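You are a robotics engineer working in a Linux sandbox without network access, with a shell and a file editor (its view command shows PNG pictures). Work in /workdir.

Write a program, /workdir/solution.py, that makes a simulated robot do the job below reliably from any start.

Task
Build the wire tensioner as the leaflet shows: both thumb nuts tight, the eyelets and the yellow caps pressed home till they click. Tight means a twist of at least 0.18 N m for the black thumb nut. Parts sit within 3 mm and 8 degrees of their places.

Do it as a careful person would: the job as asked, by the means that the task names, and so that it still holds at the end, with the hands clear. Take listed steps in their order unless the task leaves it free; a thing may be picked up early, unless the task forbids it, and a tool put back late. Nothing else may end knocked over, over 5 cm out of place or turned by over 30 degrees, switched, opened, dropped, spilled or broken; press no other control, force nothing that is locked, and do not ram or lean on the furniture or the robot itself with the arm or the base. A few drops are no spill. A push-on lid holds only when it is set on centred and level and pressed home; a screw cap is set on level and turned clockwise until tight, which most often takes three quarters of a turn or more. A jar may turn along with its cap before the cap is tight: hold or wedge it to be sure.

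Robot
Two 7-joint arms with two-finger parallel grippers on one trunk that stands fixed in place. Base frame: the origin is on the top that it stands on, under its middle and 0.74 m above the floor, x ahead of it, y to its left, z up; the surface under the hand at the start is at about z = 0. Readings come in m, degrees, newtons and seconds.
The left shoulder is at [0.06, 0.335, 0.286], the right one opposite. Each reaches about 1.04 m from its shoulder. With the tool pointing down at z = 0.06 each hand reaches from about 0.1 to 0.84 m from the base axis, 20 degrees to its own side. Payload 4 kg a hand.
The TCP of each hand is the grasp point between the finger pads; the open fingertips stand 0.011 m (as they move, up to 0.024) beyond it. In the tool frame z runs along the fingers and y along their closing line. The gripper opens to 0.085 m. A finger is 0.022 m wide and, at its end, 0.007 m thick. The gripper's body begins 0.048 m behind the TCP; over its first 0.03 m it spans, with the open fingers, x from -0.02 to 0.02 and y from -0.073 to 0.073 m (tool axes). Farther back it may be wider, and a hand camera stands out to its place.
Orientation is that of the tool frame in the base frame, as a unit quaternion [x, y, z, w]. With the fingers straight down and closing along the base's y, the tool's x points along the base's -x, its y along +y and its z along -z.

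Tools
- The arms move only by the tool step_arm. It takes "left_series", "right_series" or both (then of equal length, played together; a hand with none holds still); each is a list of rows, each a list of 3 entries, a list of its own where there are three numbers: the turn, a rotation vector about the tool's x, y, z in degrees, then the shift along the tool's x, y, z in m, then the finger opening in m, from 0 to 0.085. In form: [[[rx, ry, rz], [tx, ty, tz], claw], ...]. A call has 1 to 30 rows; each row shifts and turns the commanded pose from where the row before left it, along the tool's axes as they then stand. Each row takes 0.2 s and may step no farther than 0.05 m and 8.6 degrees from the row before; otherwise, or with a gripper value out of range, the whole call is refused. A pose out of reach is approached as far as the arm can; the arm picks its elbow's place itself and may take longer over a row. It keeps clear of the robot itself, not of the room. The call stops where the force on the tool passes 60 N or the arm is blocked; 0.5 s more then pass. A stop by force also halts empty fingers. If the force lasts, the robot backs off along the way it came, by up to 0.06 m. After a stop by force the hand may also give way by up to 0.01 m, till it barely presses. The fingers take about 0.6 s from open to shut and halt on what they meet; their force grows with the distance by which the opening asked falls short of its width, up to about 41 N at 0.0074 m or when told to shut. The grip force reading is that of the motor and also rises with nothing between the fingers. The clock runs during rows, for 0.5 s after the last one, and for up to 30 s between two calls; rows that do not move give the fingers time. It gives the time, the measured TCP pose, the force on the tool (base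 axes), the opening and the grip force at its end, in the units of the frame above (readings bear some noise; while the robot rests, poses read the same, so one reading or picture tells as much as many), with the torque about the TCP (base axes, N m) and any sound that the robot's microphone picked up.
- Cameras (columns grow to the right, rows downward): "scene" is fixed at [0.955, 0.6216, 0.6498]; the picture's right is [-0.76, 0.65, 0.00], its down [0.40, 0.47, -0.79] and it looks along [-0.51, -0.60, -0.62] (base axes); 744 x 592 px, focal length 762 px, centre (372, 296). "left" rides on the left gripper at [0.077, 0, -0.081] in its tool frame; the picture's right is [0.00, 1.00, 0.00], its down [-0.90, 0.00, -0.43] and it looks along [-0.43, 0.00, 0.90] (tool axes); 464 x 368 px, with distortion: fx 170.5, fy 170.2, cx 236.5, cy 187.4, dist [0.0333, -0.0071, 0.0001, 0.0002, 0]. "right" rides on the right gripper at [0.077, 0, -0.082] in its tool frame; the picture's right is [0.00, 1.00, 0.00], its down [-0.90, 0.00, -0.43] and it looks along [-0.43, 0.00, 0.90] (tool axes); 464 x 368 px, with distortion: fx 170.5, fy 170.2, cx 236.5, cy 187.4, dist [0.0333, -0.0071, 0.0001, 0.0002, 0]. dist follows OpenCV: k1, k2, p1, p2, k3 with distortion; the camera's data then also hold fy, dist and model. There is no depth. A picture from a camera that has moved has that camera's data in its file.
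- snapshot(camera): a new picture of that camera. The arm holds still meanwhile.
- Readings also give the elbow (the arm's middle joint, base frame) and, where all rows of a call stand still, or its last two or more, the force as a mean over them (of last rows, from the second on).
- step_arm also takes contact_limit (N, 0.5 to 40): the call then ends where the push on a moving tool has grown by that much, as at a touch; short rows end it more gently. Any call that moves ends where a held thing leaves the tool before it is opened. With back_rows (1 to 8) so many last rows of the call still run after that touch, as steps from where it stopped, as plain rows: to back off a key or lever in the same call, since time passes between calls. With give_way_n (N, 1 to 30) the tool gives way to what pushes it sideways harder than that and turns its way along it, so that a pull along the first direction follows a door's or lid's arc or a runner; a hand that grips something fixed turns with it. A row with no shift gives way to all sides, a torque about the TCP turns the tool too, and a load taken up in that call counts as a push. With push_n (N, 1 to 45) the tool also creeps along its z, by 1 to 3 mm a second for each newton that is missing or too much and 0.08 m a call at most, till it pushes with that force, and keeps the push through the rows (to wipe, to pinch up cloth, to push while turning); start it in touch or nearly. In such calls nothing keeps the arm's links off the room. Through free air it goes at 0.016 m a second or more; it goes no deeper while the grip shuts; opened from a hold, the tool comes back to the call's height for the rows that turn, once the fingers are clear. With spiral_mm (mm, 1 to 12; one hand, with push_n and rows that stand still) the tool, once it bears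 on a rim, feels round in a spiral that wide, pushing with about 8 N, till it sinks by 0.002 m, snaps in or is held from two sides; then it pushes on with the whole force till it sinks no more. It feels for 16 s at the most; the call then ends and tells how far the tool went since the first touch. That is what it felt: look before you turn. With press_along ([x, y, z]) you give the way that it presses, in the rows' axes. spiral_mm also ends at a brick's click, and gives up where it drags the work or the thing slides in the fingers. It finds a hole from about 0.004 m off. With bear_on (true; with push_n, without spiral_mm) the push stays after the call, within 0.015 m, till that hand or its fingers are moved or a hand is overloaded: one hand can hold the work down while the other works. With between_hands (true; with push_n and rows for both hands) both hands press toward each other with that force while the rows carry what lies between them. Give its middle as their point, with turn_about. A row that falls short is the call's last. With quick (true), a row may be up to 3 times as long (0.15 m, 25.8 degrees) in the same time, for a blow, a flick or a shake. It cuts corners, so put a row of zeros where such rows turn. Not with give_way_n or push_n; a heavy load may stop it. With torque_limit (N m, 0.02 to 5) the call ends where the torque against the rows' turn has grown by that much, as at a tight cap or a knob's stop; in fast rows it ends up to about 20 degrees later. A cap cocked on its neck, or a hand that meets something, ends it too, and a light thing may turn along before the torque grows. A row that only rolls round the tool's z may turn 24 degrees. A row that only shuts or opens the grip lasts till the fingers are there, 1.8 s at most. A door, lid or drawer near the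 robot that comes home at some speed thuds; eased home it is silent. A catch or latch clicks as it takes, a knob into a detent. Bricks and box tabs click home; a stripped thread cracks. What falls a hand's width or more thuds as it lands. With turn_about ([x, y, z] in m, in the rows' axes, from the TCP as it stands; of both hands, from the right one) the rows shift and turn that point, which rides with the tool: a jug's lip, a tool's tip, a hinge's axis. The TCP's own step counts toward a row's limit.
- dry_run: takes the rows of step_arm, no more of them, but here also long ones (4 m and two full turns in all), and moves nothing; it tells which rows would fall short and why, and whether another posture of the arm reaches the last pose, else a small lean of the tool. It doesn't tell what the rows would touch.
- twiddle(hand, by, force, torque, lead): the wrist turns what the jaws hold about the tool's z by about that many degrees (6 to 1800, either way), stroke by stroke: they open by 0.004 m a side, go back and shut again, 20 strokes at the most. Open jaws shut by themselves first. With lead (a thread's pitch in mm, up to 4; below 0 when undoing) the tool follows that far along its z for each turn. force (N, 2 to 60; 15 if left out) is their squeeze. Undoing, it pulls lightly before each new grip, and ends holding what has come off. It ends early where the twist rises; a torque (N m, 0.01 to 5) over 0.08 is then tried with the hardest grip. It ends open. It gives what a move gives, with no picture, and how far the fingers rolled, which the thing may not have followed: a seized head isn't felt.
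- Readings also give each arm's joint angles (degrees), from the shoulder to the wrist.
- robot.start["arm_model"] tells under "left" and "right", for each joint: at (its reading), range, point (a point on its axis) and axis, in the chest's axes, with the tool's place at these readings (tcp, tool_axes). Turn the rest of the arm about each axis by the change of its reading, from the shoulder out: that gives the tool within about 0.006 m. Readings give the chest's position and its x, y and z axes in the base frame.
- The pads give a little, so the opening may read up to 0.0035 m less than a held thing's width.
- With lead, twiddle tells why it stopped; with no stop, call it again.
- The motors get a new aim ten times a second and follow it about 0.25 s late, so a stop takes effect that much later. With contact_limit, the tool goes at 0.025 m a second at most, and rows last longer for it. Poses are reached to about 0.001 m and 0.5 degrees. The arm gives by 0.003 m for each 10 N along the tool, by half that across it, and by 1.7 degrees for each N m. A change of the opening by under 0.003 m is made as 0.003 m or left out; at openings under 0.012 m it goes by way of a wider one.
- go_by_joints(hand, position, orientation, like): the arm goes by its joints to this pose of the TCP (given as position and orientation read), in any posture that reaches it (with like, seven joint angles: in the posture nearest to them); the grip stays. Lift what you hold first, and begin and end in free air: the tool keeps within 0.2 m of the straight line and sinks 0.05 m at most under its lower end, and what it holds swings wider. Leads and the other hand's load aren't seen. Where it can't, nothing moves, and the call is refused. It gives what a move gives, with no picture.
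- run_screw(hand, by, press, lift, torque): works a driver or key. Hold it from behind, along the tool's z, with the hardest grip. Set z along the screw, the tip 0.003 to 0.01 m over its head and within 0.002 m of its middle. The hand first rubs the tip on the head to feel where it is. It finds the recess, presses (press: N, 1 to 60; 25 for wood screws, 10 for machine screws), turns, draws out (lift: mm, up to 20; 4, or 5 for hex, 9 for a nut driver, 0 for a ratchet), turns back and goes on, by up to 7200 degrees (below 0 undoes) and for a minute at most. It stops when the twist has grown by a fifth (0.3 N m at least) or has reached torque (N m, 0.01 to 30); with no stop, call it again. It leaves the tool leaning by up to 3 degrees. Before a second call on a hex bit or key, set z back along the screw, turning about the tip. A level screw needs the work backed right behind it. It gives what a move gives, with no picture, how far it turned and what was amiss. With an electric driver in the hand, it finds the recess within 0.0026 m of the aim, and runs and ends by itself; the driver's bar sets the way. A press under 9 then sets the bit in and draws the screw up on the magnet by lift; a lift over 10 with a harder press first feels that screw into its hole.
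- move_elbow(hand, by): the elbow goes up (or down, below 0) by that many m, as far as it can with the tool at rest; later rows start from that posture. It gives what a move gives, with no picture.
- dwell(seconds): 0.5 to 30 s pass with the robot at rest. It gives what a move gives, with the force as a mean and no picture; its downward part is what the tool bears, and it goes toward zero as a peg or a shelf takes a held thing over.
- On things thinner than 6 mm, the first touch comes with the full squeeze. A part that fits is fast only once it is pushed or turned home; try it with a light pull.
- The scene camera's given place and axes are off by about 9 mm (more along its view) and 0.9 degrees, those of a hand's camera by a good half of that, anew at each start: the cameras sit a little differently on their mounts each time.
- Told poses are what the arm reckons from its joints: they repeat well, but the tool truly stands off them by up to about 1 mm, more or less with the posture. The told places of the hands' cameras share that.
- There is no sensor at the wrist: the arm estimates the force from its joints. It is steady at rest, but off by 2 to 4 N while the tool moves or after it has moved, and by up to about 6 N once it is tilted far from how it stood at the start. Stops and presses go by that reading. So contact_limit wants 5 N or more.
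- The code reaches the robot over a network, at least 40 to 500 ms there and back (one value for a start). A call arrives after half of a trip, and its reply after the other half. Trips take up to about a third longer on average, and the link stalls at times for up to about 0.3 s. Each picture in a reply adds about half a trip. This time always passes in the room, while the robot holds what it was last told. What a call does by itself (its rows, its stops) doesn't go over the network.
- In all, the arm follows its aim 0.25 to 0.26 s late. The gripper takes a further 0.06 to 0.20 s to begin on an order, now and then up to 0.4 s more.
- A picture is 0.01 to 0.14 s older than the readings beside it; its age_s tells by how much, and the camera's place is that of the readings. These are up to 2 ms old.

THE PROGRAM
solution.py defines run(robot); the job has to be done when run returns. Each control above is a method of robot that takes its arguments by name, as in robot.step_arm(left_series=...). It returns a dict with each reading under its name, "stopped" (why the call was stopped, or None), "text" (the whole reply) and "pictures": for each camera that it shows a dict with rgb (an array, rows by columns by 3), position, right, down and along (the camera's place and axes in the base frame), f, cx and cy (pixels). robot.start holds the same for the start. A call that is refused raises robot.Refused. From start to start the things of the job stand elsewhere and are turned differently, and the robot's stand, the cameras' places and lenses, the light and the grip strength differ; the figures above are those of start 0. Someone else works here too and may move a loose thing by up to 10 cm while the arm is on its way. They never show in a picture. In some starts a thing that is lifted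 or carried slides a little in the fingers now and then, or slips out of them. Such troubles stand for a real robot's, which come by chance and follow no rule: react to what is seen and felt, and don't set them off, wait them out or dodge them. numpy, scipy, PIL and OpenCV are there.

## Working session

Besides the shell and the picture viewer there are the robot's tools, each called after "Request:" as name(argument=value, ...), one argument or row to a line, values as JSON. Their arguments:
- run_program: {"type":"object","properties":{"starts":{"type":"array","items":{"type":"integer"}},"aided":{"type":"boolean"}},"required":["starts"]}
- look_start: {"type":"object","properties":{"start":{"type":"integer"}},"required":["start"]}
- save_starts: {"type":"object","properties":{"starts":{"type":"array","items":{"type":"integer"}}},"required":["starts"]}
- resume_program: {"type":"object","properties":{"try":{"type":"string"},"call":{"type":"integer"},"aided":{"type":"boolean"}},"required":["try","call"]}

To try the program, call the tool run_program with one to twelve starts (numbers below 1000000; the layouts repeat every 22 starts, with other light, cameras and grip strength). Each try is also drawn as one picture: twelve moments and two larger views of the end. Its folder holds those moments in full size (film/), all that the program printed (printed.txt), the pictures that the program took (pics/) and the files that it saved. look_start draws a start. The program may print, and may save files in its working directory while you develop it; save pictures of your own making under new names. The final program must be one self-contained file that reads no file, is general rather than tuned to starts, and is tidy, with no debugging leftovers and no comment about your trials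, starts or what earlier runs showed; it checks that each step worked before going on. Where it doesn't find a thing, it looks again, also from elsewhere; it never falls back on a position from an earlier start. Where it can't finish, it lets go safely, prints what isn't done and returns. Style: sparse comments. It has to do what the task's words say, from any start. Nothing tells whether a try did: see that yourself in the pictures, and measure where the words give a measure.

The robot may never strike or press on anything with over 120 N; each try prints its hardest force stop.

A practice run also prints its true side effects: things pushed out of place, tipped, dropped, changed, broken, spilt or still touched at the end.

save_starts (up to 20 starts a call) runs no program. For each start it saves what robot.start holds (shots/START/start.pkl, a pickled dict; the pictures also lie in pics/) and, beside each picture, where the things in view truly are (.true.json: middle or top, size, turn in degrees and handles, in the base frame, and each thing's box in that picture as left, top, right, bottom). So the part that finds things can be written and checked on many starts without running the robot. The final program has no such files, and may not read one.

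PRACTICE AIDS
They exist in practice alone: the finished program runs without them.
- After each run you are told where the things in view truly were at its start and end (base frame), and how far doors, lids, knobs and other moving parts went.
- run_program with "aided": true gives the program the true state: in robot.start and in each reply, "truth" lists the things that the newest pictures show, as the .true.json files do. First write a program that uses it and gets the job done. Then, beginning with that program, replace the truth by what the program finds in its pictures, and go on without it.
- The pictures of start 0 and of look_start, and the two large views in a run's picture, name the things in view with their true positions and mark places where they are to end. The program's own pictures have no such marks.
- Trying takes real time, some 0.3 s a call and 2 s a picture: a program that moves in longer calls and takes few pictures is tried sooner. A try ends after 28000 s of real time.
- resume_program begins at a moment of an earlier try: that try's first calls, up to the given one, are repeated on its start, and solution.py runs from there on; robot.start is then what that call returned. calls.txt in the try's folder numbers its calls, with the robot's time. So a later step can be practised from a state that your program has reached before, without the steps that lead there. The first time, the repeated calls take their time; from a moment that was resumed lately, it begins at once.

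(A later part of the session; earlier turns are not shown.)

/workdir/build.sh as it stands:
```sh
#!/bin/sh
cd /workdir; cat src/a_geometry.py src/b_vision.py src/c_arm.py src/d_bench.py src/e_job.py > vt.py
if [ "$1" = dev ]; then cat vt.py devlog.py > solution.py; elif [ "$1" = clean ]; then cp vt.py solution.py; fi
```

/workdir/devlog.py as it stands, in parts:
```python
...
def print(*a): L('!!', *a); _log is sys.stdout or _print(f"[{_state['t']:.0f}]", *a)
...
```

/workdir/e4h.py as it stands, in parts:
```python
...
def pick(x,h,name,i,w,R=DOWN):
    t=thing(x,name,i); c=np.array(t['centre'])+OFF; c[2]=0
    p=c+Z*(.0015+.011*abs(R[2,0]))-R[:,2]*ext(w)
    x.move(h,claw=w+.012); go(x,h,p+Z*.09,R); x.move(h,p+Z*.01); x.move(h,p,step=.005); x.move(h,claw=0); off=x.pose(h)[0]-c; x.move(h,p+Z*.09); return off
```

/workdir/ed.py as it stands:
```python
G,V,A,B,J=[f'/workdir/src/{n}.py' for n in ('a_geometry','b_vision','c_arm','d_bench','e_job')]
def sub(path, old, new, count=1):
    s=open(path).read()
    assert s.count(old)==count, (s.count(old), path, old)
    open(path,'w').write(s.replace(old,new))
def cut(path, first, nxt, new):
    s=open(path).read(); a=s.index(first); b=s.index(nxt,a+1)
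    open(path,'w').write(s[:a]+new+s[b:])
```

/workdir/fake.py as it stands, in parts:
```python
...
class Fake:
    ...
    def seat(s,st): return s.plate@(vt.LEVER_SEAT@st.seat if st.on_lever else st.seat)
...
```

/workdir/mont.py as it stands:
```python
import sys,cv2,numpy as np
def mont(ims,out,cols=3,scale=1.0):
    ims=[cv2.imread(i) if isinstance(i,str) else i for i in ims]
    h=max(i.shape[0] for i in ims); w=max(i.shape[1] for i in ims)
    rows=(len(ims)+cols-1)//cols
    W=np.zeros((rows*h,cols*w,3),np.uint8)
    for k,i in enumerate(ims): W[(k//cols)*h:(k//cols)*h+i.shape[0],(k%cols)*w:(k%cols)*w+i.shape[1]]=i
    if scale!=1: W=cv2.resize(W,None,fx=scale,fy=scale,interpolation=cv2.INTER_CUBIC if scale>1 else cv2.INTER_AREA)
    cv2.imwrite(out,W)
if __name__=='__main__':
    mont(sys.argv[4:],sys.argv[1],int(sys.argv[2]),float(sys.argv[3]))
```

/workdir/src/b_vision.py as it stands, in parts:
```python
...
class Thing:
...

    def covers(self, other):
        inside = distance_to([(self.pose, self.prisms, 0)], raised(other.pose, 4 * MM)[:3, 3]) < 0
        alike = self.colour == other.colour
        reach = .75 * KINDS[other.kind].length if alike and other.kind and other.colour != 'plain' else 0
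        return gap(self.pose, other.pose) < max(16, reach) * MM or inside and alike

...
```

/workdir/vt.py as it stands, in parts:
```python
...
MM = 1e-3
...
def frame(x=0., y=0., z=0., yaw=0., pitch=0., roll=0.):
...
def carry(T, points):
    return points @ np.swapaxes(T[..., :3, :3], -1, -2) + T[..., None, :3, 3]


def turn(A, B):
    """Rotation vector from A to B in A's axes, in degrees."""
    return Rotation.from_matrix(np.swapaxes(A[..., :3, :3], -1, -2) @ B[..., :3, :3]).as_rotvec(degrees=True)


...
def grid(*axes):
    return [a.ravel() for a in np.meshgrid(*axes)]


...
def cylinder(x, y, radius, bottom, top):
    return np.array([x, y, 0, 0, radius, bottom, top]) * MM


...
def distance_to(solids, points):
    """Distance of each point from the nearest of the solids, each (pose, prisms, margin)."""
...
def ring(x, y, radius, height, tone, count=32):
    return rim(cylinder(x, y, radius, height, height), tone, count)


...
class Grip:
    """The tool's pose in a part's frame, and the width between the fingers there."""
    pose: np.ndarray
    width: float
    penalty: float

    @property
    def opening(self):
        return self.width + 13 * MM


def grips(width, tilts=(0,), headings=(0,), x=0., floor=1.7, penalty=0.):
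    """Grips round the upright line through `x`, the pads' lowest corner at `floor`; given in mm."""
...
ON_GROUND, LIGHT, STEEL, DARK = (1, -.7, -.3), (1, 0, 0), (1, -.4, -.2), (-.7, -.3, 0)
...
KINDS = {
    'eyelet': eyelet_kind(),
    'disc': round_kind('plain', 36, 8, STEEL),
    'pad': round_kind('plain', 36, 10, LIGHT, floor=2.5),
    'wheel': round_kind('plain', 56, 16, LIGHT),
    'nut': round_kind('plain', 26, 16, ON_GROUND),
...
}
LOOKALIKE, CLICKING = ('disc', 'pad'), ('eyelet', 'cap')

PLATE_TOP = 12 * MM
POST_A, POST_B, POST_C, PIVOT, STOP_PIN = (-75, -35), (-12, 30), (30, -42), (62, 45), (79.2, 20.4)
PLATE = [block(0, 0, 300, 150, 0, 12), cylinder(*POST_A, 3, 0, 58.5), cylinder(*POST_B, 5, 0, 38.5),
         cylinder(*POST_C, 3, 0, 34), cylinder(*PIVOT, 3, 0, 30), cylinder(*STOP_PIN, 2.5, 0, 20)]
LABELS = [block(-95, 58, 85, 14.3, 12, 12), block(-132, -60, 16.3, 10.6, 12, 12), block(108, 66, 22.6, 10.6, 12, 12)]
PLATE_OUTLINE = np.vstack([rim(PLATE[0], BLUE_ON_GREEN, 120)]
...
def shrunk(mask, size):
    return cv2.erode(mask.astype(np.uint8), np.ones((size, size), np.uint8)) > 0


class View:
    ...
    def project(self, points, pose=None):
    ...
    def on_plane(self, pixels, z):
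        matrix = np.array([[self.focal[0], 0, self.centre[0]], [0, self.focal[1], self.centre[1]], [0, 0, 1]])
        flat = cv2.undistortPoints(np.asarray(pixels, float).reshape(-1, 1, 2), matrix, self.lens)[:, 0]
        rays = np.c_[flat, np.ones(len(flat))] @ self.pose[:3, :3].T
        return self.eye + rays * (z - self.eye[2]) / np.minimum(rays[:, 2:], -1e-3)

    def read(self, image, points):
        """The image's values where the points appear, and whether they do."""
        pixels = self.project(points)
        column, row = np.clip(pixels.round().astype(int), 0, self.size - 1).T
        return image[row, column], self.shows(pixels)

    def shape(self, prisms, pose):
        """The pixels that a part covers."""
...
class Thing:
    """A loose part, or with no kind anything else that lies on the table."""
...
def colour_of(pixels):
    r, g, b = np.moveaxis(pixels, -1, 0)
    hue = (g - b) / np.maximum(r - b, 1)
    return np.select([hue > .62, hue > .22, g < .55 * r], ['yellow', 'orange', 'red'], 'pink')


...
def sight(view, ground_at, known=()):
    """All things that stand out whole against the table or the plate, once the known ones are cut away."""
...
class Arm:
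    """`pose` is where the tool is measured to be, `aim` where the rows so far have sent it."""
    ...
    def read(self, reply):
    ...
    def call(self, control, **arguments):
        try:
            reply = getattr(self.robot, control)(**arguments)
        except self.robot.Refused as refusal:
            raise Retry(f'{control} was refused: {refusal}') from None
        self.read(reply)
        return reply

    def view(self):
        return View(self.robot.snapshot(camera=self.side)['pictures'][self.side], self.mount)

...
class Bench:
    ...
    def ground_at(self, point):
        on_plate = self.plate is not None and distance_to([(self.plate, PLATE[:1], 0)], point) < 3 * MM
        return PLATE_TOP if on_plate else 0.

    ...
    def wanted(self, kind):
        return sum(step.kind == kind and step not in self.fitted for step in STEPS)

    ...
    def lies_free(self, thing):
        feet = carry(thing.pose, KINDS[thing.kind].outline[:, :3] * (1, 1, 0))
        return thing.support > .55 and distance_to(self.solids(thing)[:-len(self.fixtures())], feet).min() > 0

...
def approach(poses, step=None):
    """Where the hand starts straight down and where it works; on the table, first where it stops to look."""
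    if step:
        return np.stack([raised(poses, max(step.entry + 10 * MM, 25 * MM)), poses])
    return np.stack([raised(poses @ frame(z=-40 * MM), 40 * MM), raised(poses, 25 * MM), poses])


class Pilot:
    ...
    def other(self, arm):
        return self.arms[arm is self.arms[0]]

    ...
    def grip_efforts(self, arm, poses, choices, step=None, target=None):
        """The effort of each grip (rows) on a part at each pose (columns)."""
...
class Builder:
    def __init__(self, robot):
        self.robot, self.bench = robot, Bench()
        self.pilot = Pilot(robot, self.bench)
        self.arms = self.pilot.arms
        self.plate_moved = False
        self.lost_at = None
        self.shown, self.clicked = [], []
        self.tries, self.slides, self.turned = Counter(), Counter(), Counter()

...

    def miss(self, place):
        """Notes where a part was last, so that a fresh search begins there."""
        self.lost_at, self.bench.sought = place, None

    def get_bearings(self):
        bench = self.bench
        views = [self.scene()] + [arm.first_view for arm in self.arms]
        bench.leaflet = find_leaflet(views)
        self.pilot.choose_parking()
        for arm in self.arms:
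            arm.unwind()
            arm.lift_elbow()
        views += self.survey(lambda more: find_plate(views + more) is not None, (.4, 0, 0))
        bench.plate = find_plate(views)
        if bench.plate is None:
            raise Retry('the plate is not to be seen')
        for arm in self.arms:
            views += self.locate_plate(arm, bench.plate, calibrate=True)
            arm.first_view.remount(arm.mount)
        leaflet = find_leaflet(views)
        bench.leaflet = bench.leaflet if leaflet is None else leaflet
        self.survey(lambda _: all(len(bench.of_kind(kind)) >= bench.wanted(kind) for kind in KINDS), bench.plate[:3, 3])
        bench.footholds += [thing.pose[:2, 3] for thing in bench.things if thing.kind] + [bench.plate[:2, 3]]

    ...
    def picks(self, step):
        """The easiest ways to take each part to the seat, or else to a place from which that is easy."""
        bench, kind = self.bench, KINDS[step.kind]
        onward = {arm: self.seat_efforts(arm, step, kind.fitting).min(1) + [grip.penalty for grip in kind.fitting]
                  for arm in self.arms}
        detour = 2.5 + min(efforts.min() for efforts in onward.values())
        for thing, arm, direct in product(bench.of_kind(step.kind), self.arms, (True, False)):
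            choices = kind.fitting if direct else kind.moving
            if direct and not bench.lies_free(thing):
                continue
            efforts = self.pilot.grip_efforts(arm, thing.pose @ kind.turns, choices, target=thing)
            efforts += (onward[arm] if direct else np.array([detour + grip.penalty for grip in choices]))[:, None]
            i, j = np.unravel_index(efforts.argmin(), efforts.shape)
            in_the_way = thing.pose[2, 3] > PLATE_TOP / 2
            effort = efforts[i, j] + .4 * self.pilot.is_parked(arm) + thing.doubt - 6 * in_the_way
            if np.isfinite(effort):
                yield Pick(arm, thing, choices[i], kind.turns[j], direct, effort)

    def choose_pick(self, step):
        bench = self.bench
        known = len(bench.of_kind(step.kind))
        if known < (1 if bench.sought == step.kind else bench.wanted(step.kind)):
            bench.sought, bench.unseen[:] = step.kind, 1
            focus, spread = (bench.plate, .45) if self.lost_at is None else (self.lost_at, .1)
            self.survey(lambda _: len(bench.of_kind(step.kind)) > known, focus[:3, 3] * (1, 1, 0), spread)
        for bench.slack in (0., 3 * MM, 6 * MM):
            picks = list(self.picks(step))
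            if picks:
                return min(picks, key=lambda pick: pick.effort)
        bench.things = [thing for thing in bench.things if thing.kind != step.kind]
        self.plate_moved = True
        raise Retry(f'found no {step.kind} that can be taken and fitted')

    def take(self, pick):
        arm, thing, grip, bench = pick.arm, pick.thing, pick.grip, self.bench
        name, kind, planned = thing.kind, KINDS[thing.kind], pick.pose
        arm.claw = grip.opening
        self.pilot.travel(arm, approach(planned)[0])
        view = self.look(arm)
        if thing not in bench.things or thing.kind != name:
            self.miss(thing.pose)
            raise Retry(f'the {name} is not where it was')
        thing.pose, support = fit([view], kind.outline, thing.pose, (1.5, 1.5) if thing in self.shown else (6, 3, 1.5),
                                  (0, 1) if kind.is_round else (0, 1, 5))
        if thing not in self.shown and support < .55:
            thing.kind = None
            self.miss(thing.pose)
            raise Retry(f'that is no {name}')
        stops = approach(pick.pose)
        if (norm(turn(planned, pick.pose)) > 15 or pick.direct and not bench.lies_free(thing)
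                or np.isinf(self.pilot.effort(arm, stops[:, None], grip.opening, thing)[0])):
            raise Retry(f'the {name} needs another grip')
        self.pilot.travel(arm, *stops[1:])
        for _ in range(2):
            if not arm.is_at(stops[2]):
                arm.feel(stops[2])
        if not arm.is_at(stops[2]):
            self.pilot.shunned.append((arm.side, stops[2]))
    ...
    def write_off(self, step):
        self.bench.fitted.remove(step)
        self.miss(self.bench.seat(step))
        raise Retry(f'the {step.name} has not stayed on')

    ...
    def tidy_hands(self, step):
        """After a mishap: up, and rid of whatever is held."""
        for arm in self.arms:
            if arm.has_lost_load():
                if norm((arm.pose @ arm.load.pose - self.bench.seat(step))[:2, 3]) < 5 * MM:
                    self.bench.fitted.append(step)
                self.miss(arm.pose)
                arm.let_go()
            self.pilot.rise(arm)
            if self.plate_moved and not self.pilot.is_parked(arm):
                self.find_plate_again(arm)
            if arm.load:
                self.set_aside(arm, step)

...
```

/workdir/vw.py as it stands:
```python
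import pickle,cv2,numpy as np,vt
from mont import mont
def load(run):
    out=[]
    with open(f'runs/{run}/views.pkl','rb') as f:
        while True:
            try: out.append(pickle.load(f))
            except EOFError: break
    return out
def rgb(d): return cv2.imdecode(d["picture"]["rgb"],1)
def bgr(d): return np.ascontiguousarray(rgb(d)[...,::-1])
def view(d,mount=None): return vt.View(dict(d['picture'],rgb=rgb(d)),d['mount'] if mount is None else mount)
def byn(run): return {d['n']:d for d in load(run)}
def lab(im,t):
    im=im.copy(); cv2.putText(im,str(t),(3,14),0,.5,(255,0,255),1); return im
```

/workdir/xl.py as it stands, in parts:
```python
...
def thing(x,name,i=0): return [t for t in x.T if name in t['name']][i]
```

```bash
cd /workdir; cat > t_c3.py <<'E'
from vw import *
from vt import *
import time,sys
def lie_of_cap(view, place, ground, HOLE=.45, SIDE=.75, END=.7, K=.3):
    r, g, b = cv2.split(view.image)
    pixel = view.project(carry(place, np.array([[0, 0, 7 * MM]])))[0]
    yellow = cv2.getRectSubPix(np.maximum(np.minimum(r, g) - b, 0), (33, 33), tuple(pixel))
    moments = cv2.moments((yellow > .4 * yellow[12:21, 12:21].max()).astype(np.uint8))
    pixel = pixel + np.array([moments['m10'], moments['m01']]) / moments['m00'] - 16
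    middle = frame(*view.on_plane(pixel, ground + 7.5 * MM)[0])
    crop = cv2.getRectSubPix(r, (33, 33), tuple(pixel)).ravel()
    usable = cv2.getRectSubPix(((view.warm & (colour_of(view.image) == 'yellow')) | view.ground).astype(np.float32), (33, 33), tuple(pixel))
    usable = cv2.morphologyEx(usable, cv2.MORPH_CLOSE, np.ones((5, 5))).ravel() > .5
    circles = np.array([ring(0, 0, radius, z, LIGHT)[:, :3] for radius, z in ((8, 14), (8, 0), (3, 0))])
    res = []
    for turned in [frame(), frame(pitch=180), *frame(yaw=np.arange(0, 360, 6), pitch=90)]:
        pose = middle @ turned @ frame(z=-7 * MM)
        top, bottom, hole = ((view.project(carry(pose, circles)) - pixel + 16.4) * 5).round().astype(np.int32)
        side, end = (SIDE, 1.) if abs(pose[2, 2]) > .5 else (1., END)
        drawing = cv2.fillConvexPoly(np.zeros((165, 165, 2), np.float32), cv2.convexHull(np.vstack([top, bottom])), (side, 1))
        for face, shade in [(bottom, end), (hole, HOLE*end)] if (view.eye - pose[:3, 3]) @ pose[:3, 2] < 0 else [(top, end)]:
            cv2.fillConvexPoly(drawing, face, (shade, 1))
        shaded, plain = cv2.split(cv2.GaussianBlur(drawing, (0, 0), 3.5)[2::5, 2::5])
        dy, dx = np.gradient(shaded)
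        terms = np.dstack([shaded, 1 - plain, dx, dy, np.hypot(*np.gradient(plain)), cv2.Laplacian(shaded, -1)]).reshape(-1, 6)
        near = usable & (cv2.circle(np.zeros((33,33),np.uint8),(16,16),16,1,-1).ravel() > 0)
        c = np.linalg.lstsq(terms[near], crop[near], rcond=None)[0]
        res.append((np.std(terms[near] @ c - crop[near]), pose))
    e=np.array([x[0] for x in res])
    return res[e.argmin()][1], (e[0], e[1], e[2:].min())
D={s:byn(f'030_start{s}') for s in (0,2,4,13)}; ims=[]
S=[(s,n,t,view(D[s][n])) for s,n,t in pickle.load(open('caps.pkl','rb'))]
def test(show,**k):
  bad=0; de=[]
  for s,n,t,v in S:
    g=.012 if t['centre'][2]>.014 else 0
    t0=time.time(); pose,sc=lie_of_cap(v,frame(t['centre'][0]+.001,t['centre'][1]-.002,g),g,**k); dt=time.time()-t0
    tilt=np.degrees(np.arccos(pose[2,2])); c=carry(pose,np.array([[0,0,.007]]))[0]; wrong=abs(tilt-t['tilt'])>30; bad+=wrong
    if show and (t['tilt']>30 or tilt>30): print(s,n,t['tilt'],round(tilt),'dir',round(np.degrees(np.arctan2(pose[1,2],pose[0,2]))),'true yaw',t['yaw'],((c-t['centre'])*1e3).round(1),np.round(sc,1),'%.2f'%norm(c-v.eye),'WRONG' if wrong else '')
  print(k,bad,dt)
test(1)
for k in (dict(SIDE=.85),dict(SIDE=.65),dict(END=.6),dict(END=.8),dict(HOLE=.6)): test(0,**k)
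E
python t_c3.py
```

```text
0 116 0 90 dir 42 true yaw 20.0 [ 0.8 -0.4  0.5] [12.5 19.3 12.3] 0.22 WRONG
0 180 0 90 dir 120 true yaw 2.0 [ 1.5 -0.3  0.5] [27.6 40.1 26. ] 0.25 WRONG
2 137 0 90 dir 60 true yaw -176.0 [ 5.1 -0.6  0.5] [31.6 36.7 26.8] 0.24 WRONG
4 38 90 90 dir 72 true yaw -18.0 [ 1.6  1.5 -0.5] [14.5 20.3 11. ] 0.24 
4 61 90 90 dir 66 true yaw -18.0 [-0.2 -1.2 -0.5] [15.4 22.6 13.4] 0.22 
4 63 90 90 dir -156 true yaw 115.0 [ 1.5  2.9 -0.5] [18.7 19.2 15.1] 0.23 
4 63 90 90 dir 66 true yaw -18.0 [ 1.9  0.2 -0.5] [37.6 51.9 24.8] 0.19 
4 66 0 90 dir -18 true yaw -131.0 [0.1 0.5 0.5] [19.9 32.1 19.7] 0.21 WRONG
4 78 90 90 dir -156 true yaw 115.0 [ 0.6 -0.3 -0.5] [14.6 20.1 10.9] 0.21 
4 99 89 90 dir -108 true yaw -18.0 [-0.4  0.8 -0.5] [17.6 24.3 11.7] 0.21 
4 111 90 90 dir -114 true yaw -21.0 [ 0.9  0.3 -0.5] [22.4 32.4  9. ] 0.21 
4 124 90 90 dir 24 true yaw 115.0 [-0.4 -1.5 -0.5] [15.8 18.6 10.1] 0.24 
4 135 90 90 dir 30 true yaw 115.0 [-2.3 -1.  -0.5] [15.4 22.2 12.3] 0.25 
4 135 90 90 dir 66 true yaw -21.0 [-0.2 -1.5 -0.5] [18.8 22.6 14.7] 0.23 
4 148 90 90 dir 24 true yaw 115.0 [-1.1 -0.4 -0.5] [13.1 20.5  9.7] 0.20 
4 148 90 90 dir 72 true yaw -21.0 [ 1.  -0.9 -0.5] [47.9 53.2 19. ] 0.25 
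4 158 180 180 dir 0 true yaw -133.0 [-0.8  0.4  0.5] [16.4  7.3 21.6] 0.22 
4 158 90 90 dir 72 true yaw -21.0 [-1.  -0.2 -0.5] [12.1 19.4  8.1] 0.21 
4 160 90 90 dir 72 true yaw -21.0 [ 0.6 -0.5 -0.5] [20.3 22.5 13.3] 0.21 
4 175 90 90 dir -114 true yaw -21.0 [ 1.3  0.6 -0.5] [13.4 18.6 10.8] 0.25 
4 177 90 90 dir 66 true yaw -21.0 [ 1.3  0.9 -0.5] [18.9 25.6 11.5] 0.23 
4 186 90 90 dir -114 true yaw -21.0 [-0.2  0.6 -0.5] [11.2 18.   7.5] 0.24 
4 188 90 90 dir -114 true yaw -21.0 [-0.2  0.7 -0.5] [17.3 23.6 10.7] 0.23 
13 36 180 180 dir 0 true yaw -61.0 [0.1 0.9 0.5] [14.5 10.1 16.8] 0.21 
13 39 0 90 dir -12 true yaw 155.0 [-0.5 -1.4  0.5] [11.5 19.4 11.3] 0.19 WRONG
13 50 0 90 dir 108 true yaw 150.0 [ 0.1 -8.9  0.5] [12.1 13.  11.7] 0.24 WRONG
13 60 85 90 dir -144 true yaw -53.0 [-0.2 -0.4 -0.5] [11.5 17.6  7.5] 0.25 
13 71 180 180 dir 0 true yaw -61.0 [ 0.1 -0.7  0.5] [31.6 27.4 34.6] 0.24 
13 82 85 90 dir 36 true yaw -53.0 [-0.5 -1.  -0.5] [33.4 43.1 16.8] 0.24 
13 108 180 180 dir 0 true yaw -61.0 [0.8 1.7 0.5] [19.3 15.3 27. ] 0.21 
13 121 180 180 dir 0 true yaw -61.0 [-0.6 -0.2  0.5] [16.4 11.8 17.5] 0.24 
13 123 85 90 dir -138 true yaw -53.0 [-1.1  0.5 -0.5] [15.7 18.5 11.3] 0.24 
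13 144 180 180 dir 0 true yaw -61.0 [0.3 0.8 0.5] [17.4  4.5 25.5] 0.21 
13 161 180 180 dir 0 true yaw -61.0 [-0.1 -0.8  0.5] [13.8  8.2 17.8] 0.24 
13 163 180 180 dir 0 true yaw -61.0 [ 0.  -0.4  0.5] [15.3  9.2 18.5] 0.25 
13 165 180 180 dir 0 true yaw -61.0 [-0.6 -0.7  0.5] [13.3  7.8 17.1] 0.24 
13 167 180 180 dir 0 true yaw -61.0 [-0.3 -1.2  0.5] [17.5 10.3 20.9] 0.24 
13 174 180 180 dir 0 true yaw -61.0 [0.4 1.  0.5] [14.5  5.6 19.3] 0.24 
13 176 180 180 dir 0 true yaw -61.0 [0.5 0.8 0.5] [13.2  4.4 19.6] 0.23 
13 178 180 180 dir 0 true yaw -61.0 [-0.1  1.   0.5] [14.4  7.9 18.2] 0.24 
13 181 180 180 dir 0 true yaw -61.0 [0.9 1.4 0.5] [12.6  5.2 17.9] 0.24 
{} 6 0.04436039924621582
{'SIDE': 0.85} 19 0.050015926361083984
{'SIDE': 0.65} 4 0.04566001892089844
{'END': 0.6} 5 0.04584169387817383
{'END': 0.8} 3 0.036527395248413086
{'HOLE': 0.6} 6 0.038311004638671875
```

```bash
cd /workdir; cat > p.py <<'E'
from ed import *
s=open(V).read(); s=s[:s.index("\ndef lie_of_cap")]+'''
def drawn_cap(view, pose, pixel):
    """A cap's shading and silhouette in the 41 by 41 pixels round a pixel."""
    top, bottom, hole = (((view.project(carry(pose, ring(0, 0, radius, z, LIGHT)[:, :3])) - pixel + 20.5) * 5).astype(np.int32)
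                         for radius, z in ((8, 14), (8, 0), (3, 0)))
    side, end = (.7, 1.) if abs(pose[2, 2]) > .5 else (1., .75)
    faces = [(bottom, end), (hole, .45 * end)] if (view.eye - pose[:3, 3]) @ pose[:3, 2] < 0 else [(top, end)]
    drawing = np.zeros((205, 205, 2), np.float32)
    for face, shade in [(cv2.convexHull(np.vstack([top, bottom])), side)] + faces:
        cv2.fillConvexPoly(drawing, face, (shade, 1))
    return cv2.split(cv2.GaussianBlur(drawing, (0, 0), 3.5)[2::5, 2::5])


def toppled_cap(view, cap, ground):
    """The pose of a cap that lies on its side or stands on its head; None if it stands as it should."""
    def crop(image):
        return cv2.getRectSubPix(image.astype(np.float32), (41, 41), tuple(pixel))

    yellow = view.warm & (colour_of(view.image) == 'yellow') & view.shape([cylinder(0, 0, 16, 0, 16)], cap.pose)
    if yellow.sum() < 50:
        return None
    pixel = np.argwhere(yellow).mean(0)[::-1]
    red, usable = crop(view.image[..., 0]), crop(~shrunk(~yellow, 5) | view.ground & ~shrunk(~yellow, 13)) > .5
    lies = frame(*view.on_plane(pixel, ground + 7.5 * MM)[0], [0, 0, *range(0, 360, 6)], [0, 180] + [90] * 60)
    lies = lies @ frame(z=-7 * MM)
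    errors = []
    for pose in lies:
        shaded, whole = drawn_cap(view, pose, pixel)
        terms = np.dstack([shaded, 1 - whole, *np.gradient(shaded), np.hypot(*np.gradient(whole)), cv2.Laplacian(shaded, -1)])
        errors.append(norm(terms[usable] @ np.linalg.lstsq(terms[usable], red[usable], rcond=None)[0] - red[usable]))
    cap.ratio = min(errors[1:]) / errors[0]
    return lies[np.argmin(errors)] if min(errors) < .87 * errors[0] else None

'''
open(V,'w').write(s)
E
python p.py; ./build.sh dev; cat > t_c4.py <<'E'
from vw import *
from vt import *
import glob,re
D={s:byn(f'030_start{s}') for s in (0,2,4,13)}
R=[]
for s,n,t in pickle.load(open('caps.pkl','rb')):
    v=view(D[s][n]); g=.012 if t['centre'][2]>.014 else 0
    c=Thing('cap','yellow',frame(t['centre'][0]+.001,t['centre'][1]-.002,g),[],0,0); p=toppled_cap(v,c,g)
    R.append((t['tilt'],round(float(getattr(c,'ratio',9)),2),None if p is None else round(np.degrees(np.arctan2(p[1,2],p[0,2]))),round(float(norm(t['centre']-v.eye)),2)))
print([r for r in R if r[0]>30]); print(sorted(r[1:] for r in R if r[0]<30)[:10])
R=[]
for run in sorted(glob.glob('runs/028_*')):
    m=re.findall(r'located \d \(([-\d.]+),([-\d.]+),([-\d.]+) y([-\d.]+)\)',open(run+'/log.txt').read())[1]
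    b=Bench(); b.plate=frame(float(m[0])*MM,float(m[1])*MM,0,float(m[3]))
    for d in load(run[5:]):
        if not d['mount'].any(): continue
        v=view(d)
        for c in sight(v,b.ground_at):
            if c.kind=='cap' and c.seen_from<.24 and c.pose[2,3]==0:
                toppled_cap(v,c,0); R.append((round(float(getattr(c,'ratio',9)),2),round(float(c.seen_from),2),run[-2:],d['n'],d['where'][-3]))
print(len(R),sorted(R)[:25]); print(sorted(r[0] for r in R if r[1]<.2 and r[4]=='take'))
E
python t_c4.py
```

```text
[(90, 0.77, 78, 0.24), (90, 0.84, 66, 0.22), (90, 0.85, -150, 0.23), (90, 0.74, 60, 0.19), (90, 0.79, -156, 0.21), (89, 0.85, -108, 0.21), (90, 0.42, -114, 0.21), (90, 0.7, 24, 0.24), (90, 0.86, -150, 0.25), (90, 0.6, 66, 0.22), (90, 0.77, 24, 0.2), (90, 0.39, 72, 0.25), (180, 0.44, 0, 0.22), (90, 0.72, 72, 0.21), (90, 0.69, 72, 0.21), (90, 0.79, 66, 0.25), (90, 0.58, 66, 0.23), (90, 0.63, 72, 0.24), (90, 0.58, -114, 0.23), (180, 0.6, 0, 0.21), (85, 0.64, 132, 0.25), (180, 0.75, 0, 0.24), (85, 0.53, -144, 0.23), (180, 0.72, 0, 0.21), (180, 0.63, 0, 0.24), (85, 0.77, -138, 0.24), (180, 0.21, 0, 0.21), (180, 0.53, 0, 0.24), (180, 0.5, 0, 0.25), (180, 0.5, 0, 0.24), (180, 0.47, 0, 0.24), (180, 0.31, 0, 0.24), (180, 0.3, 0, 0.23), (180, 0.49, 0, 0.24), (180, 0.34, 0, 0.24)]
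[(0.81, -18, 0.24), (0.83, 24, 0.25), (0.84, -144, 0.22), (0.85, -108, 0.21), (0.85, 30, 0.25), (0.88, None, 0.23), (0.91, None, 0.24), (0.96, None, 0.22), (0.96, None, 0.22), (0.97, None, 0.25)]
303 [(0.79, 0.16, '99', 386, 'put_on'), (0.82, 0.21, '59', 278, 'put_on'), (0.86, 0.2, '50', 219, 'put_on'), (0.86, 0.24, '50', 239, 'set_aside'), (0.89, 0.17, '58', 42, 'put_on'), (0.91, 0.23, '59', 323, 'take'), (0.92, 0.16, '52', 237, 'put_on'), (0.92, 0.23, '58', 38, 'take'), (0.93, 0.16, '52', 469, 'put_on'), (0.93, 0.24, '58', 152, 'take'), (0.95, 0.21, '45', 44, 'take'), (0.96, 0.18, '47', 392, 'put_on'), (0.96, 0.2, '47', 91, 'put_on'), (0.97, 0.18, '99', 404, 'put_on'), (0.97, 0.2, '50', 93, 'put_on'), (0.97, 0.23, '60', 65, 'set_aside'), (0.98, 0.17, '53', 165, 'put_on'), (0.99, 0.18, '52', 129, 'put_on'), (0.99, 0.18, '52', 201, 'put_on'), (1.0, 0.21, '52', 272, 'put_on'), (1.01, 0.21, '99', 364, 'take'), (1.02, 0.21, '52', 93, 'set_aside'), (1.02, 0.22, '52', 318, 'take'), (1.02, 0.23, '59', 425, 'take'), (1.03, 0.19, '48', 370, 'put_on')]
[1.08, 1.25, 1.36, 1.48, 1.49, 1.51, 1.59, 1.62, 1.65, 1.68, 1.76, 1.8, 1.83, 2.52, 4.86, 6.63]
```

```bash
cd /workdir; cat > p.py <<'E'
from ed import *
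sub(V,"    cap.ratio = min(errors[1:]) / errors[0]\n","")
sub(V,"ground + 7.5 * MM)[0], [0, 0,","ground + 8 * MM)[0], [0, 0,")
sub(V,"< .87 * errors[0]","< .9 * errors[0]")
sub(G,"LOOKALIKE, CLICKING = ('disc', 'pad'), ('eyelet', 'cap')\n",'''LOOKALIKE, CLICKING = ('disc', 'pad'), ('eyelet', 'cap')

# A toppled cap is taken leaning one way and put down leaning the other. Where that can't stand it up at once,
# it is handled as if it lay otherwise.
KINDS['cap'].moving += grips(16, [50], x=-6.4, floor=1) + grips(16, [-40], x=7.7, floor=1)
TUMBLES = frame(0, 0, 7 * MM, *grid(range(0, 360, 30), (0, 90, 180, 270))) @ frame(z=-9 * MM)
''')
sub(B,"distance_to([(self.plate, PLATE[:1], 0)], point) < 3 * MM","distance_to([(self.plate, PLATE[:1], 0)], point * (1, 1, 0)) < 3 * MM")
sub(B,"return thing.support > .55 and distance_to(","return thing.support > .55 and thing.stands and distance_to(")
sub(V,"    def covers(self, other):",'''    @property
    def stands(self):
        return self.pose[2, 2] > .9

    def covers(self, other):''')
sub(J,'''            efforts = self.pilot.grip_efforts(arm, thing.pose @ kind.turns, choices, target=thing)
''','''            turns, dislike = (kind.turns, 0) if thing.stands else (TUMBLES, 4 - 4 * TUMBLES[:, 2, 2])
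            efforts = self.pilot.grip_efforts(arm, thing.pose @ turns, choices, target=thing) + dislike
''')
sub(J,"choices[i], kind.turns[j], direct","choices[i], turns[j], direct")
sub(J,'''        stops = approach(pick.pose)
        if (norm(turn(planned''','''        lie = toppled_cap(view, thing, bench.ground_at(thing.pose[:3, 3])) if name == 'cap' else None
        thing.pose = thing.pose if lie is None else lie
        stops = approach(pick.pose)
        if (norm(turn(planned''')
sub(J,"if known < (1 if bench.sought == step.kind else bench.wanted(step.kind)):\n            bench.sought, bench.unseen[:] = step.kind, 1",
 "if known < (1 if self.searched == step.kind else bench.wanted(step.kind)):\n            self.searched = bench.sought = step.kind\n            bench.unseen[:] = 1")
sub(J,"self.lost_at = None\n","self.lost_at = self.searched = None\n")
cut(J,"    def miss(self","    def get_bearings",'''    def miss(self, kind, place):
        """Notes where a part was last, so that a fresh search begins there."""
        self.bench.sought, self.lost_at, self.searched = kind, place, None

''')
sub(J,"self.miss(thing.pose)","self.miss(name, thing.pose)",2)
sub(J,"self.miss(self.bench.seat(step))","self.miss(step.kind, self.bench.seat(step))")
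sub(J,"self.miss(arm.pose)","self.miss(step.kind, arm.pose)")
E
python p.py; ./build.sh dev; cat fake.py | head -150; cat fk.sh
```

```text
"""A rough local stand-in for the robot, to shake out the logic."""
import pickle,sys,time,json,importlib
import numpy as np, cv2
from numpy.linalg import inv,norm
from scipy.spatial.transform import Rotation
import vt
from vt import frame,carry,raised,nudge,block,cylinder,MM,KINDS,STEPS,Chain,View,distance_to,gap,turn
from tr import truth
COL={'eyelet':(215,35,35),'disc':(165,168,170),'pad':(245,245,240),'wheel':(190,190,190),'nut':(48,48,50),'lever':(240,130,40),'pulley':(245,160,190),'cap':(245,210,40)}
class Obj:
    def __init__(s,kind,pose): s.kind,s.pose,s.step,s.home,s.turned=kind,pose,None,False,0
    def parts(s):
        K=KINDS[s.kind]; out=[(p,COL[s.kind]) for p in K.prisms]
        if s.kind=='eyelet': out+=[(cylinder(-10,0,7,0,13),(240,240,240))]
        if s.kind=='lever': out+=[(cylinder(-41.5,0,3.5,9,10.05),(60,35,15)),(cylinder(-11.5,0,3.2,7,8.05),(60,35,15))]; out[3]=(out[3][0],(150,150,150))
        if K.is_round and s.kind!='cap': out+=[(cylinder(0,0,3.5,1,K.height*1e3+.05),(60,60,60))]
        return out
def cast(o,d,p):
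    x,y,a,b,r,z0,z1=p; o=o-(x,y,0)
    with np.errstate(all='ignore'):
        t0,t1=(z0-o[2])/d[...,2],(z1-o[2])/d[...,2]; lo,hi=np.minimum(t0,t1),np.maximum(t0,t1); top=lo.copy()
        if r:
            A=d[...,0]**2+d[...,1]**2; B=o[0]*d[...,0]+o[1]*d[...,1]; D=np.sqrt(B*B-A*(o[0]**2+o[1]**2-r*r))
            lo=np.maximum(lo,(-B-D)/A); hi=np.minimum(hi,(-B+D)/A)
        else:
            for k,h in((0,a),(1,b)):
                t0,t1=(-h-o[k])/d[...,k],(h-o[k])/d[...,k]; lo=np.maximum(lo,np.minimum(t0,t1)); hi=np.minimum(hi,np.maximum(t0,t1))
        return np.where((lo<hi)&(lo>0),lo,np.inf),lo==top
class Fake:
    class Refused(Exception): pass
    def __init__(s,n,trouble=0,seed=0):
        s.rng=np.random.default_rng(n+1000*seed); s.trouble=trouble; s.start=st=pickle.load(open(f'shots/{n}/start.pkl','rb')); s.t=0; s.calls=0; s.pics=0; s.bad=[]; s.text=[]
        T=truth(n); s.objs=[]; s.off={p:s.rng.normal(0,.0007,2) for p in STEPS}
        s.leaflet=vt.find_leaflet([View(p) for p in st['pictures'].values()])
        for t in T:
            k=t['name'].split()[-1].replace('arm','lever'); P=frame(*t['centre'][:2],0,t['yaw'])
            if k=='plate': s.plate=P
            elif k!='leaflet': s.objs.append(Obj(k,P))
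        for k in KINDS:
            while sum(o.kind==k for o in s.objs)<sum(p.kind==k for p in STEPS): s.objs.append(Obj(k,s.freeplace(s.plate[:3,3],.3)))
        s.ch={h:Chain(st['arm_model'][h],frame(*st['chest position'])) for h in('left','right')}
        s.q={h:np.radians(st[h+'_joint angles']) for h in s.ch}; s.cmd={h:s.tool(h) for h in s.ch}; s.open={h:.085 for h in s.ch}; s.held={h:None for h in s.ch}; s.f={h:0. for h in s.ch}
        s.cam={h:inv(s.tool(h))@View(st['pictures'][h]).told for h in s.ch}; s.err={h:np.r_[s.rng.normal(0,.002,3),s.rng.normal(0,.004,3)] for h in s.ch}; s.rays={}
    def freeplace(s,c,r,skip=None):
        b=vt.Bench(); b.leaflet=s.leaflet
        while True:
            p=c*(1,1,0)+np.r_[s.rng.uniform(-r,r,2),0]
            if distance_to([(o.pose,KINDS[o.kind].prisms,0) for o in s.objs if o is not skip]+[(s.plate,vt.PLATE,0)]+b.fixtures(),p)>.055 and p[0]>.05: return frame(*p,s.rng.uniform(0,360))
            r*=1.01
    def tool(s,h): return s.ch[h].forward(s.q[h][None])[0][0]
    def reply(s,stopped=None,**k):
        s.calls+=1; r=dict(stopped=stopped,text='\n'.join(s.text),time=s.t,pictures={}); s.text=[]
        for h in s.ch:
            T=s.tool(h); r.update({h+'_position':T[:3,3].round(4).tolist(),h+'_orientation':Rotation.from_matrix(T[:3,:3]).as_quat().round(3).tolist(),h+'_joint angles':np.degrees(s.q[h]).round(1).tolist(),h+'_ft_force':[0,0,s.f[h]],h+'_opening':s.open[h],h+'_grasp_force':0})
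        r.update(k); return r
    def scenery(s):
        L=s.leaflet; face=L@frame(pitch=-55)
        out=[(s.plate,p,(25,60,150) if i==0 else (150,150,150)) for i,p in enumerate(vt.PLATE)]+[(s.plate,p+(0,0,0,0,0,-1e-4,5e-5),(235,235,235)) for p in vt.LABELS]
        out+=[(face,block(161.5,0,323,420,-2,0),(235,235,230))]+[(face,block(x,y,30,60,-1,.1),(90,130,210)) for x in(45,135,225) for y in(-155,-52,52,155)]
        b=vt.Bench(); b.leaflet=L
        out+=[(P,p,(170,170,170)) for P,ps,_ in vt.ROBOT+b.fixtures()[-1:] for p in ps]
        out+=[(o.pose,p,c) for o in s.objs for p,c in o.parts()]
        for h in s.ch:
            T=s.tool(h); w=s.open[h]*500; e=vt.tip_length(s.open[h])*1e3
            out+=[(T,block(0,y*(w+3.5),22,7,e-38,e),(40,40,40)) for y in(-1,1)]+[(T,block(0,y*(w+12),24,14,-80,e-8),(40,40,40)) for y in(-1,1)]+[(T,block(0,0,40,130,-130,-48),(40,40,40)),(T,cylinder(0,0,46,-330,-130),(220,220,220))]
            out+=[(P,ps[0]*(1,1,1,1,.8,1,1),(220,220,220)) for P,ps,_ in s.ch[h].solids(s.q[h])[1:]]
        return out
    def snapshot(s,camera):
        s.pics+=1; s.t+=.4; p=dict(s.start['pictures'][camera]); v=View(p); H,W=v.image.shape[:2]; S=2 if camera!='scene' else 1
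        if camera!='scene':
            told=s.tool(camera)@s.cam[camera]; p.update(position=told[:3,3],right=told[:3,0],down=told[:3,1],along=told[:3,2]); v.pose=told@nudge(s.err[camera])
        if camera not in s.rays:
            u,w=np.meshgrid((np.arange(W*S)+.5)/S-.5,(np.arange(H*S)+.5)/S-.5); K=np.array([[v.focal[0],0,v.centre[0]],[0,v.focal[1],v.centre[1]],[0,0,1]])
            f=cv2.undistortPoints(np.stack([u,w],-1).reshape(-1,1,2),K,v.lens).reshape(H*S,W*S,2); s.rays[camera]=np.dstack([f,np.ones((H*S,W*S))]).astype(np.float32)
        R=s.rays[camera]; dz=R@v.pose[2,:3].astype(np.float32)
        depth=np.where(dz<-1e-3,-v.pose[2,3]/np.minimum(dz,-1e-3),1e3).astype(np.float32); im=np.empty((H*S,W*S,3),np.float32); im[:]=(60,145,100)
        for P,pr,c in s.scenery():
            x,y,a,b,r,z0,z1=pr; n=2 if max(a,b,z1-z0)<.04 else 7
            pts=carry(P,np.c_[tuple(vt.grid(np.linspace(x-a-r,x+a+r,n),np.linspace(y-b-r,y+b+r,n),np.linspace(z0,z1,n)))]); px=v.project(pts); ok=px[:,0]>-9e3
            if not ok.any(): continue
            lo,hi=((px.min(0)-4)*S).astype(int).clip(0),((px.max(0)+4)*S).astype(int).clip(0)
            if not ok.all():
                if not v.shows(px,-60).any(): continue
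                lo,hi=(0,0),(W*S,H*S)
            sl=np.s_[lo[1]:hi[1],lo[0]:hi[0]]; M=(inv(P)@v.pose).astype(np.float32)
            if not depth[sl].size: continue
            t,top=cast(M[:3,3].astype(float),R[sl]@M[:3,:3].T,pr); hit=t<depth[sl]; depth[sl][hit]=t[hit]; im[sl][hit]=np.where(top[hit,None],1,.8)*c
        im=cv2.GaussianBlur(cv2.resize(im,(W,H),interpolation=cv2.INTER_AREA),(0,0),.5)+s.rng.normal(0,2,(H,W,3)); p['rgb']=im.clip(0,255).astype(np.uint8); s.last=p['rgb']
        return s.reply(pictures={camera:p})
    def seat(s,st): return s.plate@(vt.LEVER_SEAT@st.seat if st.on_lever else st.seat)
    def support(s,o,P):
        """lowest allowed shift down for the held part, and the step it is on"""
        if o.step: return (P[2,3]-s.seat(o.step)[2,3]-(0 if o.home else o.step.rest)),o.step,0
        for st in STEPS:
            S=s.seat(st)
            if o.kind=='eyelet' and S[:3,2]@P[:3,2]<0: S=S@KINDS['eyelet'].turns[1]
            if st.kind==o.kind and not any(b.step is st for b in s.objs) and norm(S[:2,3]-P[:2,3])<.01 and abs(S[2,2]-abs(P[2,2]))<.1:
                e=norm(S[:2,3]-P[:2,3]+s.off[st]); h=P[2,3]-S[2,3]
                return (h-(st.entry-.00125 if o.kind=='pad' else st.rest),st,e) if e<.0012 or o.pose[2,3]-S[2,3]<st.entry-.0011 else (h-st.entry,None,e)
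        return P[2,3]-(.013 if P[2,2]<-.9 else 0),None,0
    def track(s,h,q,a,b):
        for T in vt.line(a,b,.02):
            for _ in range(3):
                C,pts,ax=s.ch[h].forward(q[None]); e=np.r_[T[:3,3]-C[0,:3,3],Rotation.from_matrix(T[:3,:3]@C[0,:3,:3].T).as_rotvec()]; J=np.c_[np.cross(ax[0],C[0,:3,3]-pts[0]),ax[0]]
                q=np.clip(q+(J@np.linalg.solve(J.T@J+1e-5*np.eye(6),e)).clip(-.3,.3),*s.ch[h].limits)
        return q
    def row(s,T,r): return T@nudge(np.r_[r[1],np.radians(r[0])])
    def dry_run(s,**k):
        (h,rows),=[(n[:-7],v) for n,v in k.items()]; assert len(rows)<=30; q,T=s.q[h],s.cmd[h]
        for r in rows:
            N=s.row(T,r); q=s.track(h,q,T,N); T=N
            if gap(s.ch[h].forward(q[None])[0][0],T)>.003: return dict(text='would fall short')
        return dict(text='every row is in reach')
    def check(s,h):
        b=vt.Bench(); b.leaflet=s.leaflet; o='left' if h=='right' else 'right'; c,r=s.ch[h].spheres(s.q[h][None],vt.hand_spheres(s.open[h])); T=s.tool(h)
        groups={'fix':b.fixtures(),'arm':s.ch[o].solids(s.q[o]),'plate':[(s.plate,vt.PLATE,0)],'thing':[(x.pose,KINDS[x.kind].prisms,0) for x in s.objs if not(s.held[h] and s.held[h][0] is x) and gap(x.pose,T)<.2 and not (x.step and s.open[h]<.002)]}
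        for n,g in groups.items():
            d=(distance_to([(P,p,0) for P,p,_ in g],c)-r).min()
            if d<-.002: s.bad.append((round(s.t),h,n,round(float(d)*1e3)))
    def claw(s,h,w):
        T=s.tool(h)
        if s.held[h]:
            o=s.held[h][0]
            if w>s.open[h]:
                s.held[h]=None; s.open[h]=w; d,st,e=s.support(o,o.pose)
                if st and d<.003: o.step=st; o.pose=raised(s.seat(st),0 if o.home or not st.rest else st.rest)
                else:
                    if d>.003 or e: s.bad.append((round(s.t),'dropped',o.kind,round(d*1e3)))
                    o.pose=frame(*o.pose[:2,3],0,vt.yaw_of(o.pose))
            return
        if w<s.open[h]-.002:
            e=vt.tip_length(.02); x,z,y=np.meshgrid(np.linspace(-.011,.011,9),np.linspace(e-.03,e,21),np.linspace(-s.open[h]/2,s.open[h]/2,171),indexing='ij'); pts=np.stack([x,y,z],-1)
            for o in s.objs:
                if gap(o.pose,T)<.09 and (not o.step or o.kind=='nut' and gap(o.pose,T)<.04):
                    ins=distance_to([(inv(T)@o.pose,KINDS[o.kind].prisms,0)],pts)<0
                    if ins.any():
                        a,b=y[ins].min(),y[ins].max(); G=inv(T)@o.pose; G[1,3]-=(a+b)/2; s.held[h]=[o,G]; s.open[h]=.025 if o.kind=='pad' else b-a; o.pose=T@G; return
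        s.open[h]=w
    def step_arm(s,contact_limit=None,push_n=None,spiral_mm=None,press_along=None,**k):
        (h,rows),=[(n[:-7],v) for n,v in k.items()]; stopped=None
        if not 1<=len(rows)<=30 or any(norm(r[0])>8.6 or norm(r[1])>.05 or not 0<=r[2]<=.085 for r in rows): raise Exception('bad rows '+str(rows))
        if s.trouble and len(rows)>6 and not s.held[h] and not contact_limit and s.rng.random()<.03*s.trouble:
            o=s.rng.choice([o for o in s.objs if not o.step]+[None])
            if o: o.pose=s.freeplace(o.pose[:3,3],.08,o); print('   * moved',o.kind)
        if spiral_mm:
            s.t+=10; d,st,e=s.support(s.held[h][0],s.held[h][0].pose); print('   * spiral',round(e*1e3,1))
            if e<.004: N=s.cmd[h].copy(); N[:3,3]+=s.miss*(1,1,0)-(0,0,.002); rows=[[[0,0,0],(inv(s.cmd[h])@N)[:3,3],rows[0][2]]]
        for r in rows:
            s.t+=.2; s.claw(h,r[2]); N=s.cmd[h]=s.row(s.cmd[h],r); s.f[h]=0.; o=s.held[h] and s.held[h][0]; d=1
            if o: d,st,e=s.support(o,N@s.held[h][1])
#!/bin/bash
# usage: fk.sh starts...
cd /workdir; a=(); b=(); i=0; for n in "$@"; do if ((i++%2)); then b+=($n); else a+=($n); fi; done
python fake.py "${a[@]}" > f0.txt 2>&1 & python fake.py "${b[@]}" > f1.txt 2>&1; wait
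cat f0.txt f1.txt | grep -v "^==\|is built" | cut -c1-150 | uniq -c | awk '{$1=($1>1?"x"$1:"")}1' | awk '{printf "%s;", $0; if ($1=="RESULT") print ""}'
```

```bash
cd /workdir; cat > x3.py <<'E'

# ---- experiment: let parts fall on the way
_rng = None; _drops = Counter()
_play = Arm.play
def _dropping(arm, poses, **options):
    global _rng
    _rng = _rng or np.random.default_rng(int(abs(arm.chain.zero).sum() * 1e4))
    where = [s.name for s in traceback.extract_stack()[-12:]]
    if arm.load and 'fly' in where and 'look_down' in where and len(poses) > 3:
        kind = arm.load.kind
        if _drops[kind] < (3 if kind == 'cap' else 1) and _rng.random() < (.7 if kind == 'cap' else .22):
            _drops[kind] += 1
            k = int(_rng.integers(max(2, len(poses) - (3 if kind == 'cap' else 8)), len(poses)))
            rows = arm.rows(poses[:k + 1])[-30:] if k < 30 else None
            if rows:
                for row in rows[max(k - 2, 0):]: row[2] = min(arm.load.opening + .02, .085)
                arm.call('step_arm', **{arm.side + '_series': rows})
                print('* dropped the', kind)
                return _play(arm, [arm.pose] * 3)
    return _play(arm, poses, **options)
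Arm.play = _dropping
E
./build.sh dev; (TROUBLE=1 ./fk.sh $(seq 0 21) > fall.txt 2>&1); cut -c1-420 fall.txt
```

```text
 * moved pulley; * slid cap; * dropped cap; the cap slipped out of the fingers; RESULT 0 ok t 988 calls 441 pics 83 cpu 36 [];
 * moved nut;x2 * slid eyelet; * go_by_joints; * dropped lever; the lever slipped out of the fingers; RESULT 2 ok t 919 calls 418 pics 75 cpu 46 [];
 the lever needs another grip; RESULT 4 ok t 939 calls 421 pics 80 cpu 35 [];
 * go_by_joints; * dropped eyelet; the eyelet slipped out of the fingers; RESULT 6 ok t 994 calls 440 pics 84 cpu 37 [];
 * go_by_joints; * moved eyelet; the eyelet is not where it was;x2 * slid wheel; RESULT 8 ok t 1127 calls 518 pics 95 cpu 43 [];
 * moved disc;x2 * go_by_joints; * dropped pulley; the pulley slipped out of the fingers; RESULT 10 ok t 962 calls 425 pics 80 cpu 68 [];
 * dropped disc; the disc slipped out of the fingers; * slid lever; * dropped pulley; the pulley slipped out of the fingers; * slid cap; * dropped cap; the cap slipped out of the fingers; RESULT 12 ok t 1111 calls 511 pics 93 cpu 47 [];
 * moved disc; * slid eyelet; the disc is not where it was; the lever needs another grip; * dropped pulley; the pulley slipped out of the fingers; * slid cap; RESULT 14 ok t 987 calls 448 pics 82 cpu 44 [];
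 * go_by_joints; * slid eyelet; the eyelet has slid in the fingers; * moved wheel; * moved cap; RESULT 16 ok t 999 calls 447 pics 86 cpu 53 [];
 * moved pulley; * moved wheel; * moved pad; * slid eyelet; RESULT 18 ok t 1000 calls 455 pics 86 cpu 36 [];
 * slid eyelet; * dropped nut; the nut slipped out of the fingers; * moved pulley; the pulley is not where it was; RESULT 20 ok t 959 calls 429 pics 80 cpu 38 [];
 * dropped eyelet; the eyelet slipped out of the fingers; * moved nut; * slid eyelet; the eyelet needs another grip;x5 the fingers missed the eyelet; * moved lever; * dropped pad; the pad slipped out of the fingers; the lever needs another grip; RESULT 1 ok t 1127 calls 509 pics 94 cpu 48 [];
 * go_by_joints; * moved disc; * slid lever;x16 the seat is out of reach with this grip; not done: dancer arm, pulley on the plate, pulley on the dancer arm, cap over the plate pulley, cap on the pivot, cap on the dancer arm; RESULT 3 FAILED t 1130 calls 544 pics 119 cpu 48 [];
 * go_by_joints; RESULT 5 ok t 947 calls 412 pics 79 cpu 34 [];
 * go_by_joints; * slid eyelet; that is no eyelet; * slid eyelet; the eyelet has slid in the fingers; * moved cap; RESULT 7 ok t 1046 calls 478 pics 90 cpu 36 [];
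 * go_by_joints; * moved pad; * dropped pad; the pad slipped out of the fingers; the upper pad has not stayed on; RESULT 9 ok t 1096 calls 499 pics 93 cpu 42 [];
 * go_by_joints; RESULT 11 ok t 923 calls 410 pics 76 cpu 37 [];
 * slid lever; * dropped pulley; the pulley slipped out of the fingers; * dropped cap; the cap slipped out of the fingers; RESULT 13 ok t 1017 calls 475 pics 84 cpu 38 [];
 * moved eyelet; * go_by_joints; * dropped eyelet; the eyelet slipped out of the fingers; no clear way for the left arm; * slid pad; * dropped nut; the nut slipped out of the fingers; * slid nut; RESULT 15 ok t 1180 calls 574 pics 109 cpu 98 [];
 * dropped eyelet; the eyelet slipped out of the fingers; * moved pulley; * go_by_joints; * moved pulley; * slid nut; * dropped pulley; the pulley slipped out of the fingers; * dropped cap; the cap slipped out of the fingers; RESULT 17 ok t 1088 calls 519 pics 96 cpu 66 [];
 * go_by_joints; * moved cap; * go_by_joints; * dropped lever; the lever slipped out of the fingers; RESULT 19 ok t 1054 calls 483 pics 90 cpu 61 [];
 * dropped disc; the disc slipped out of the fingers; RESULT 21 ok t 1013 calls 456 pics 84 cpu 34 [];
```

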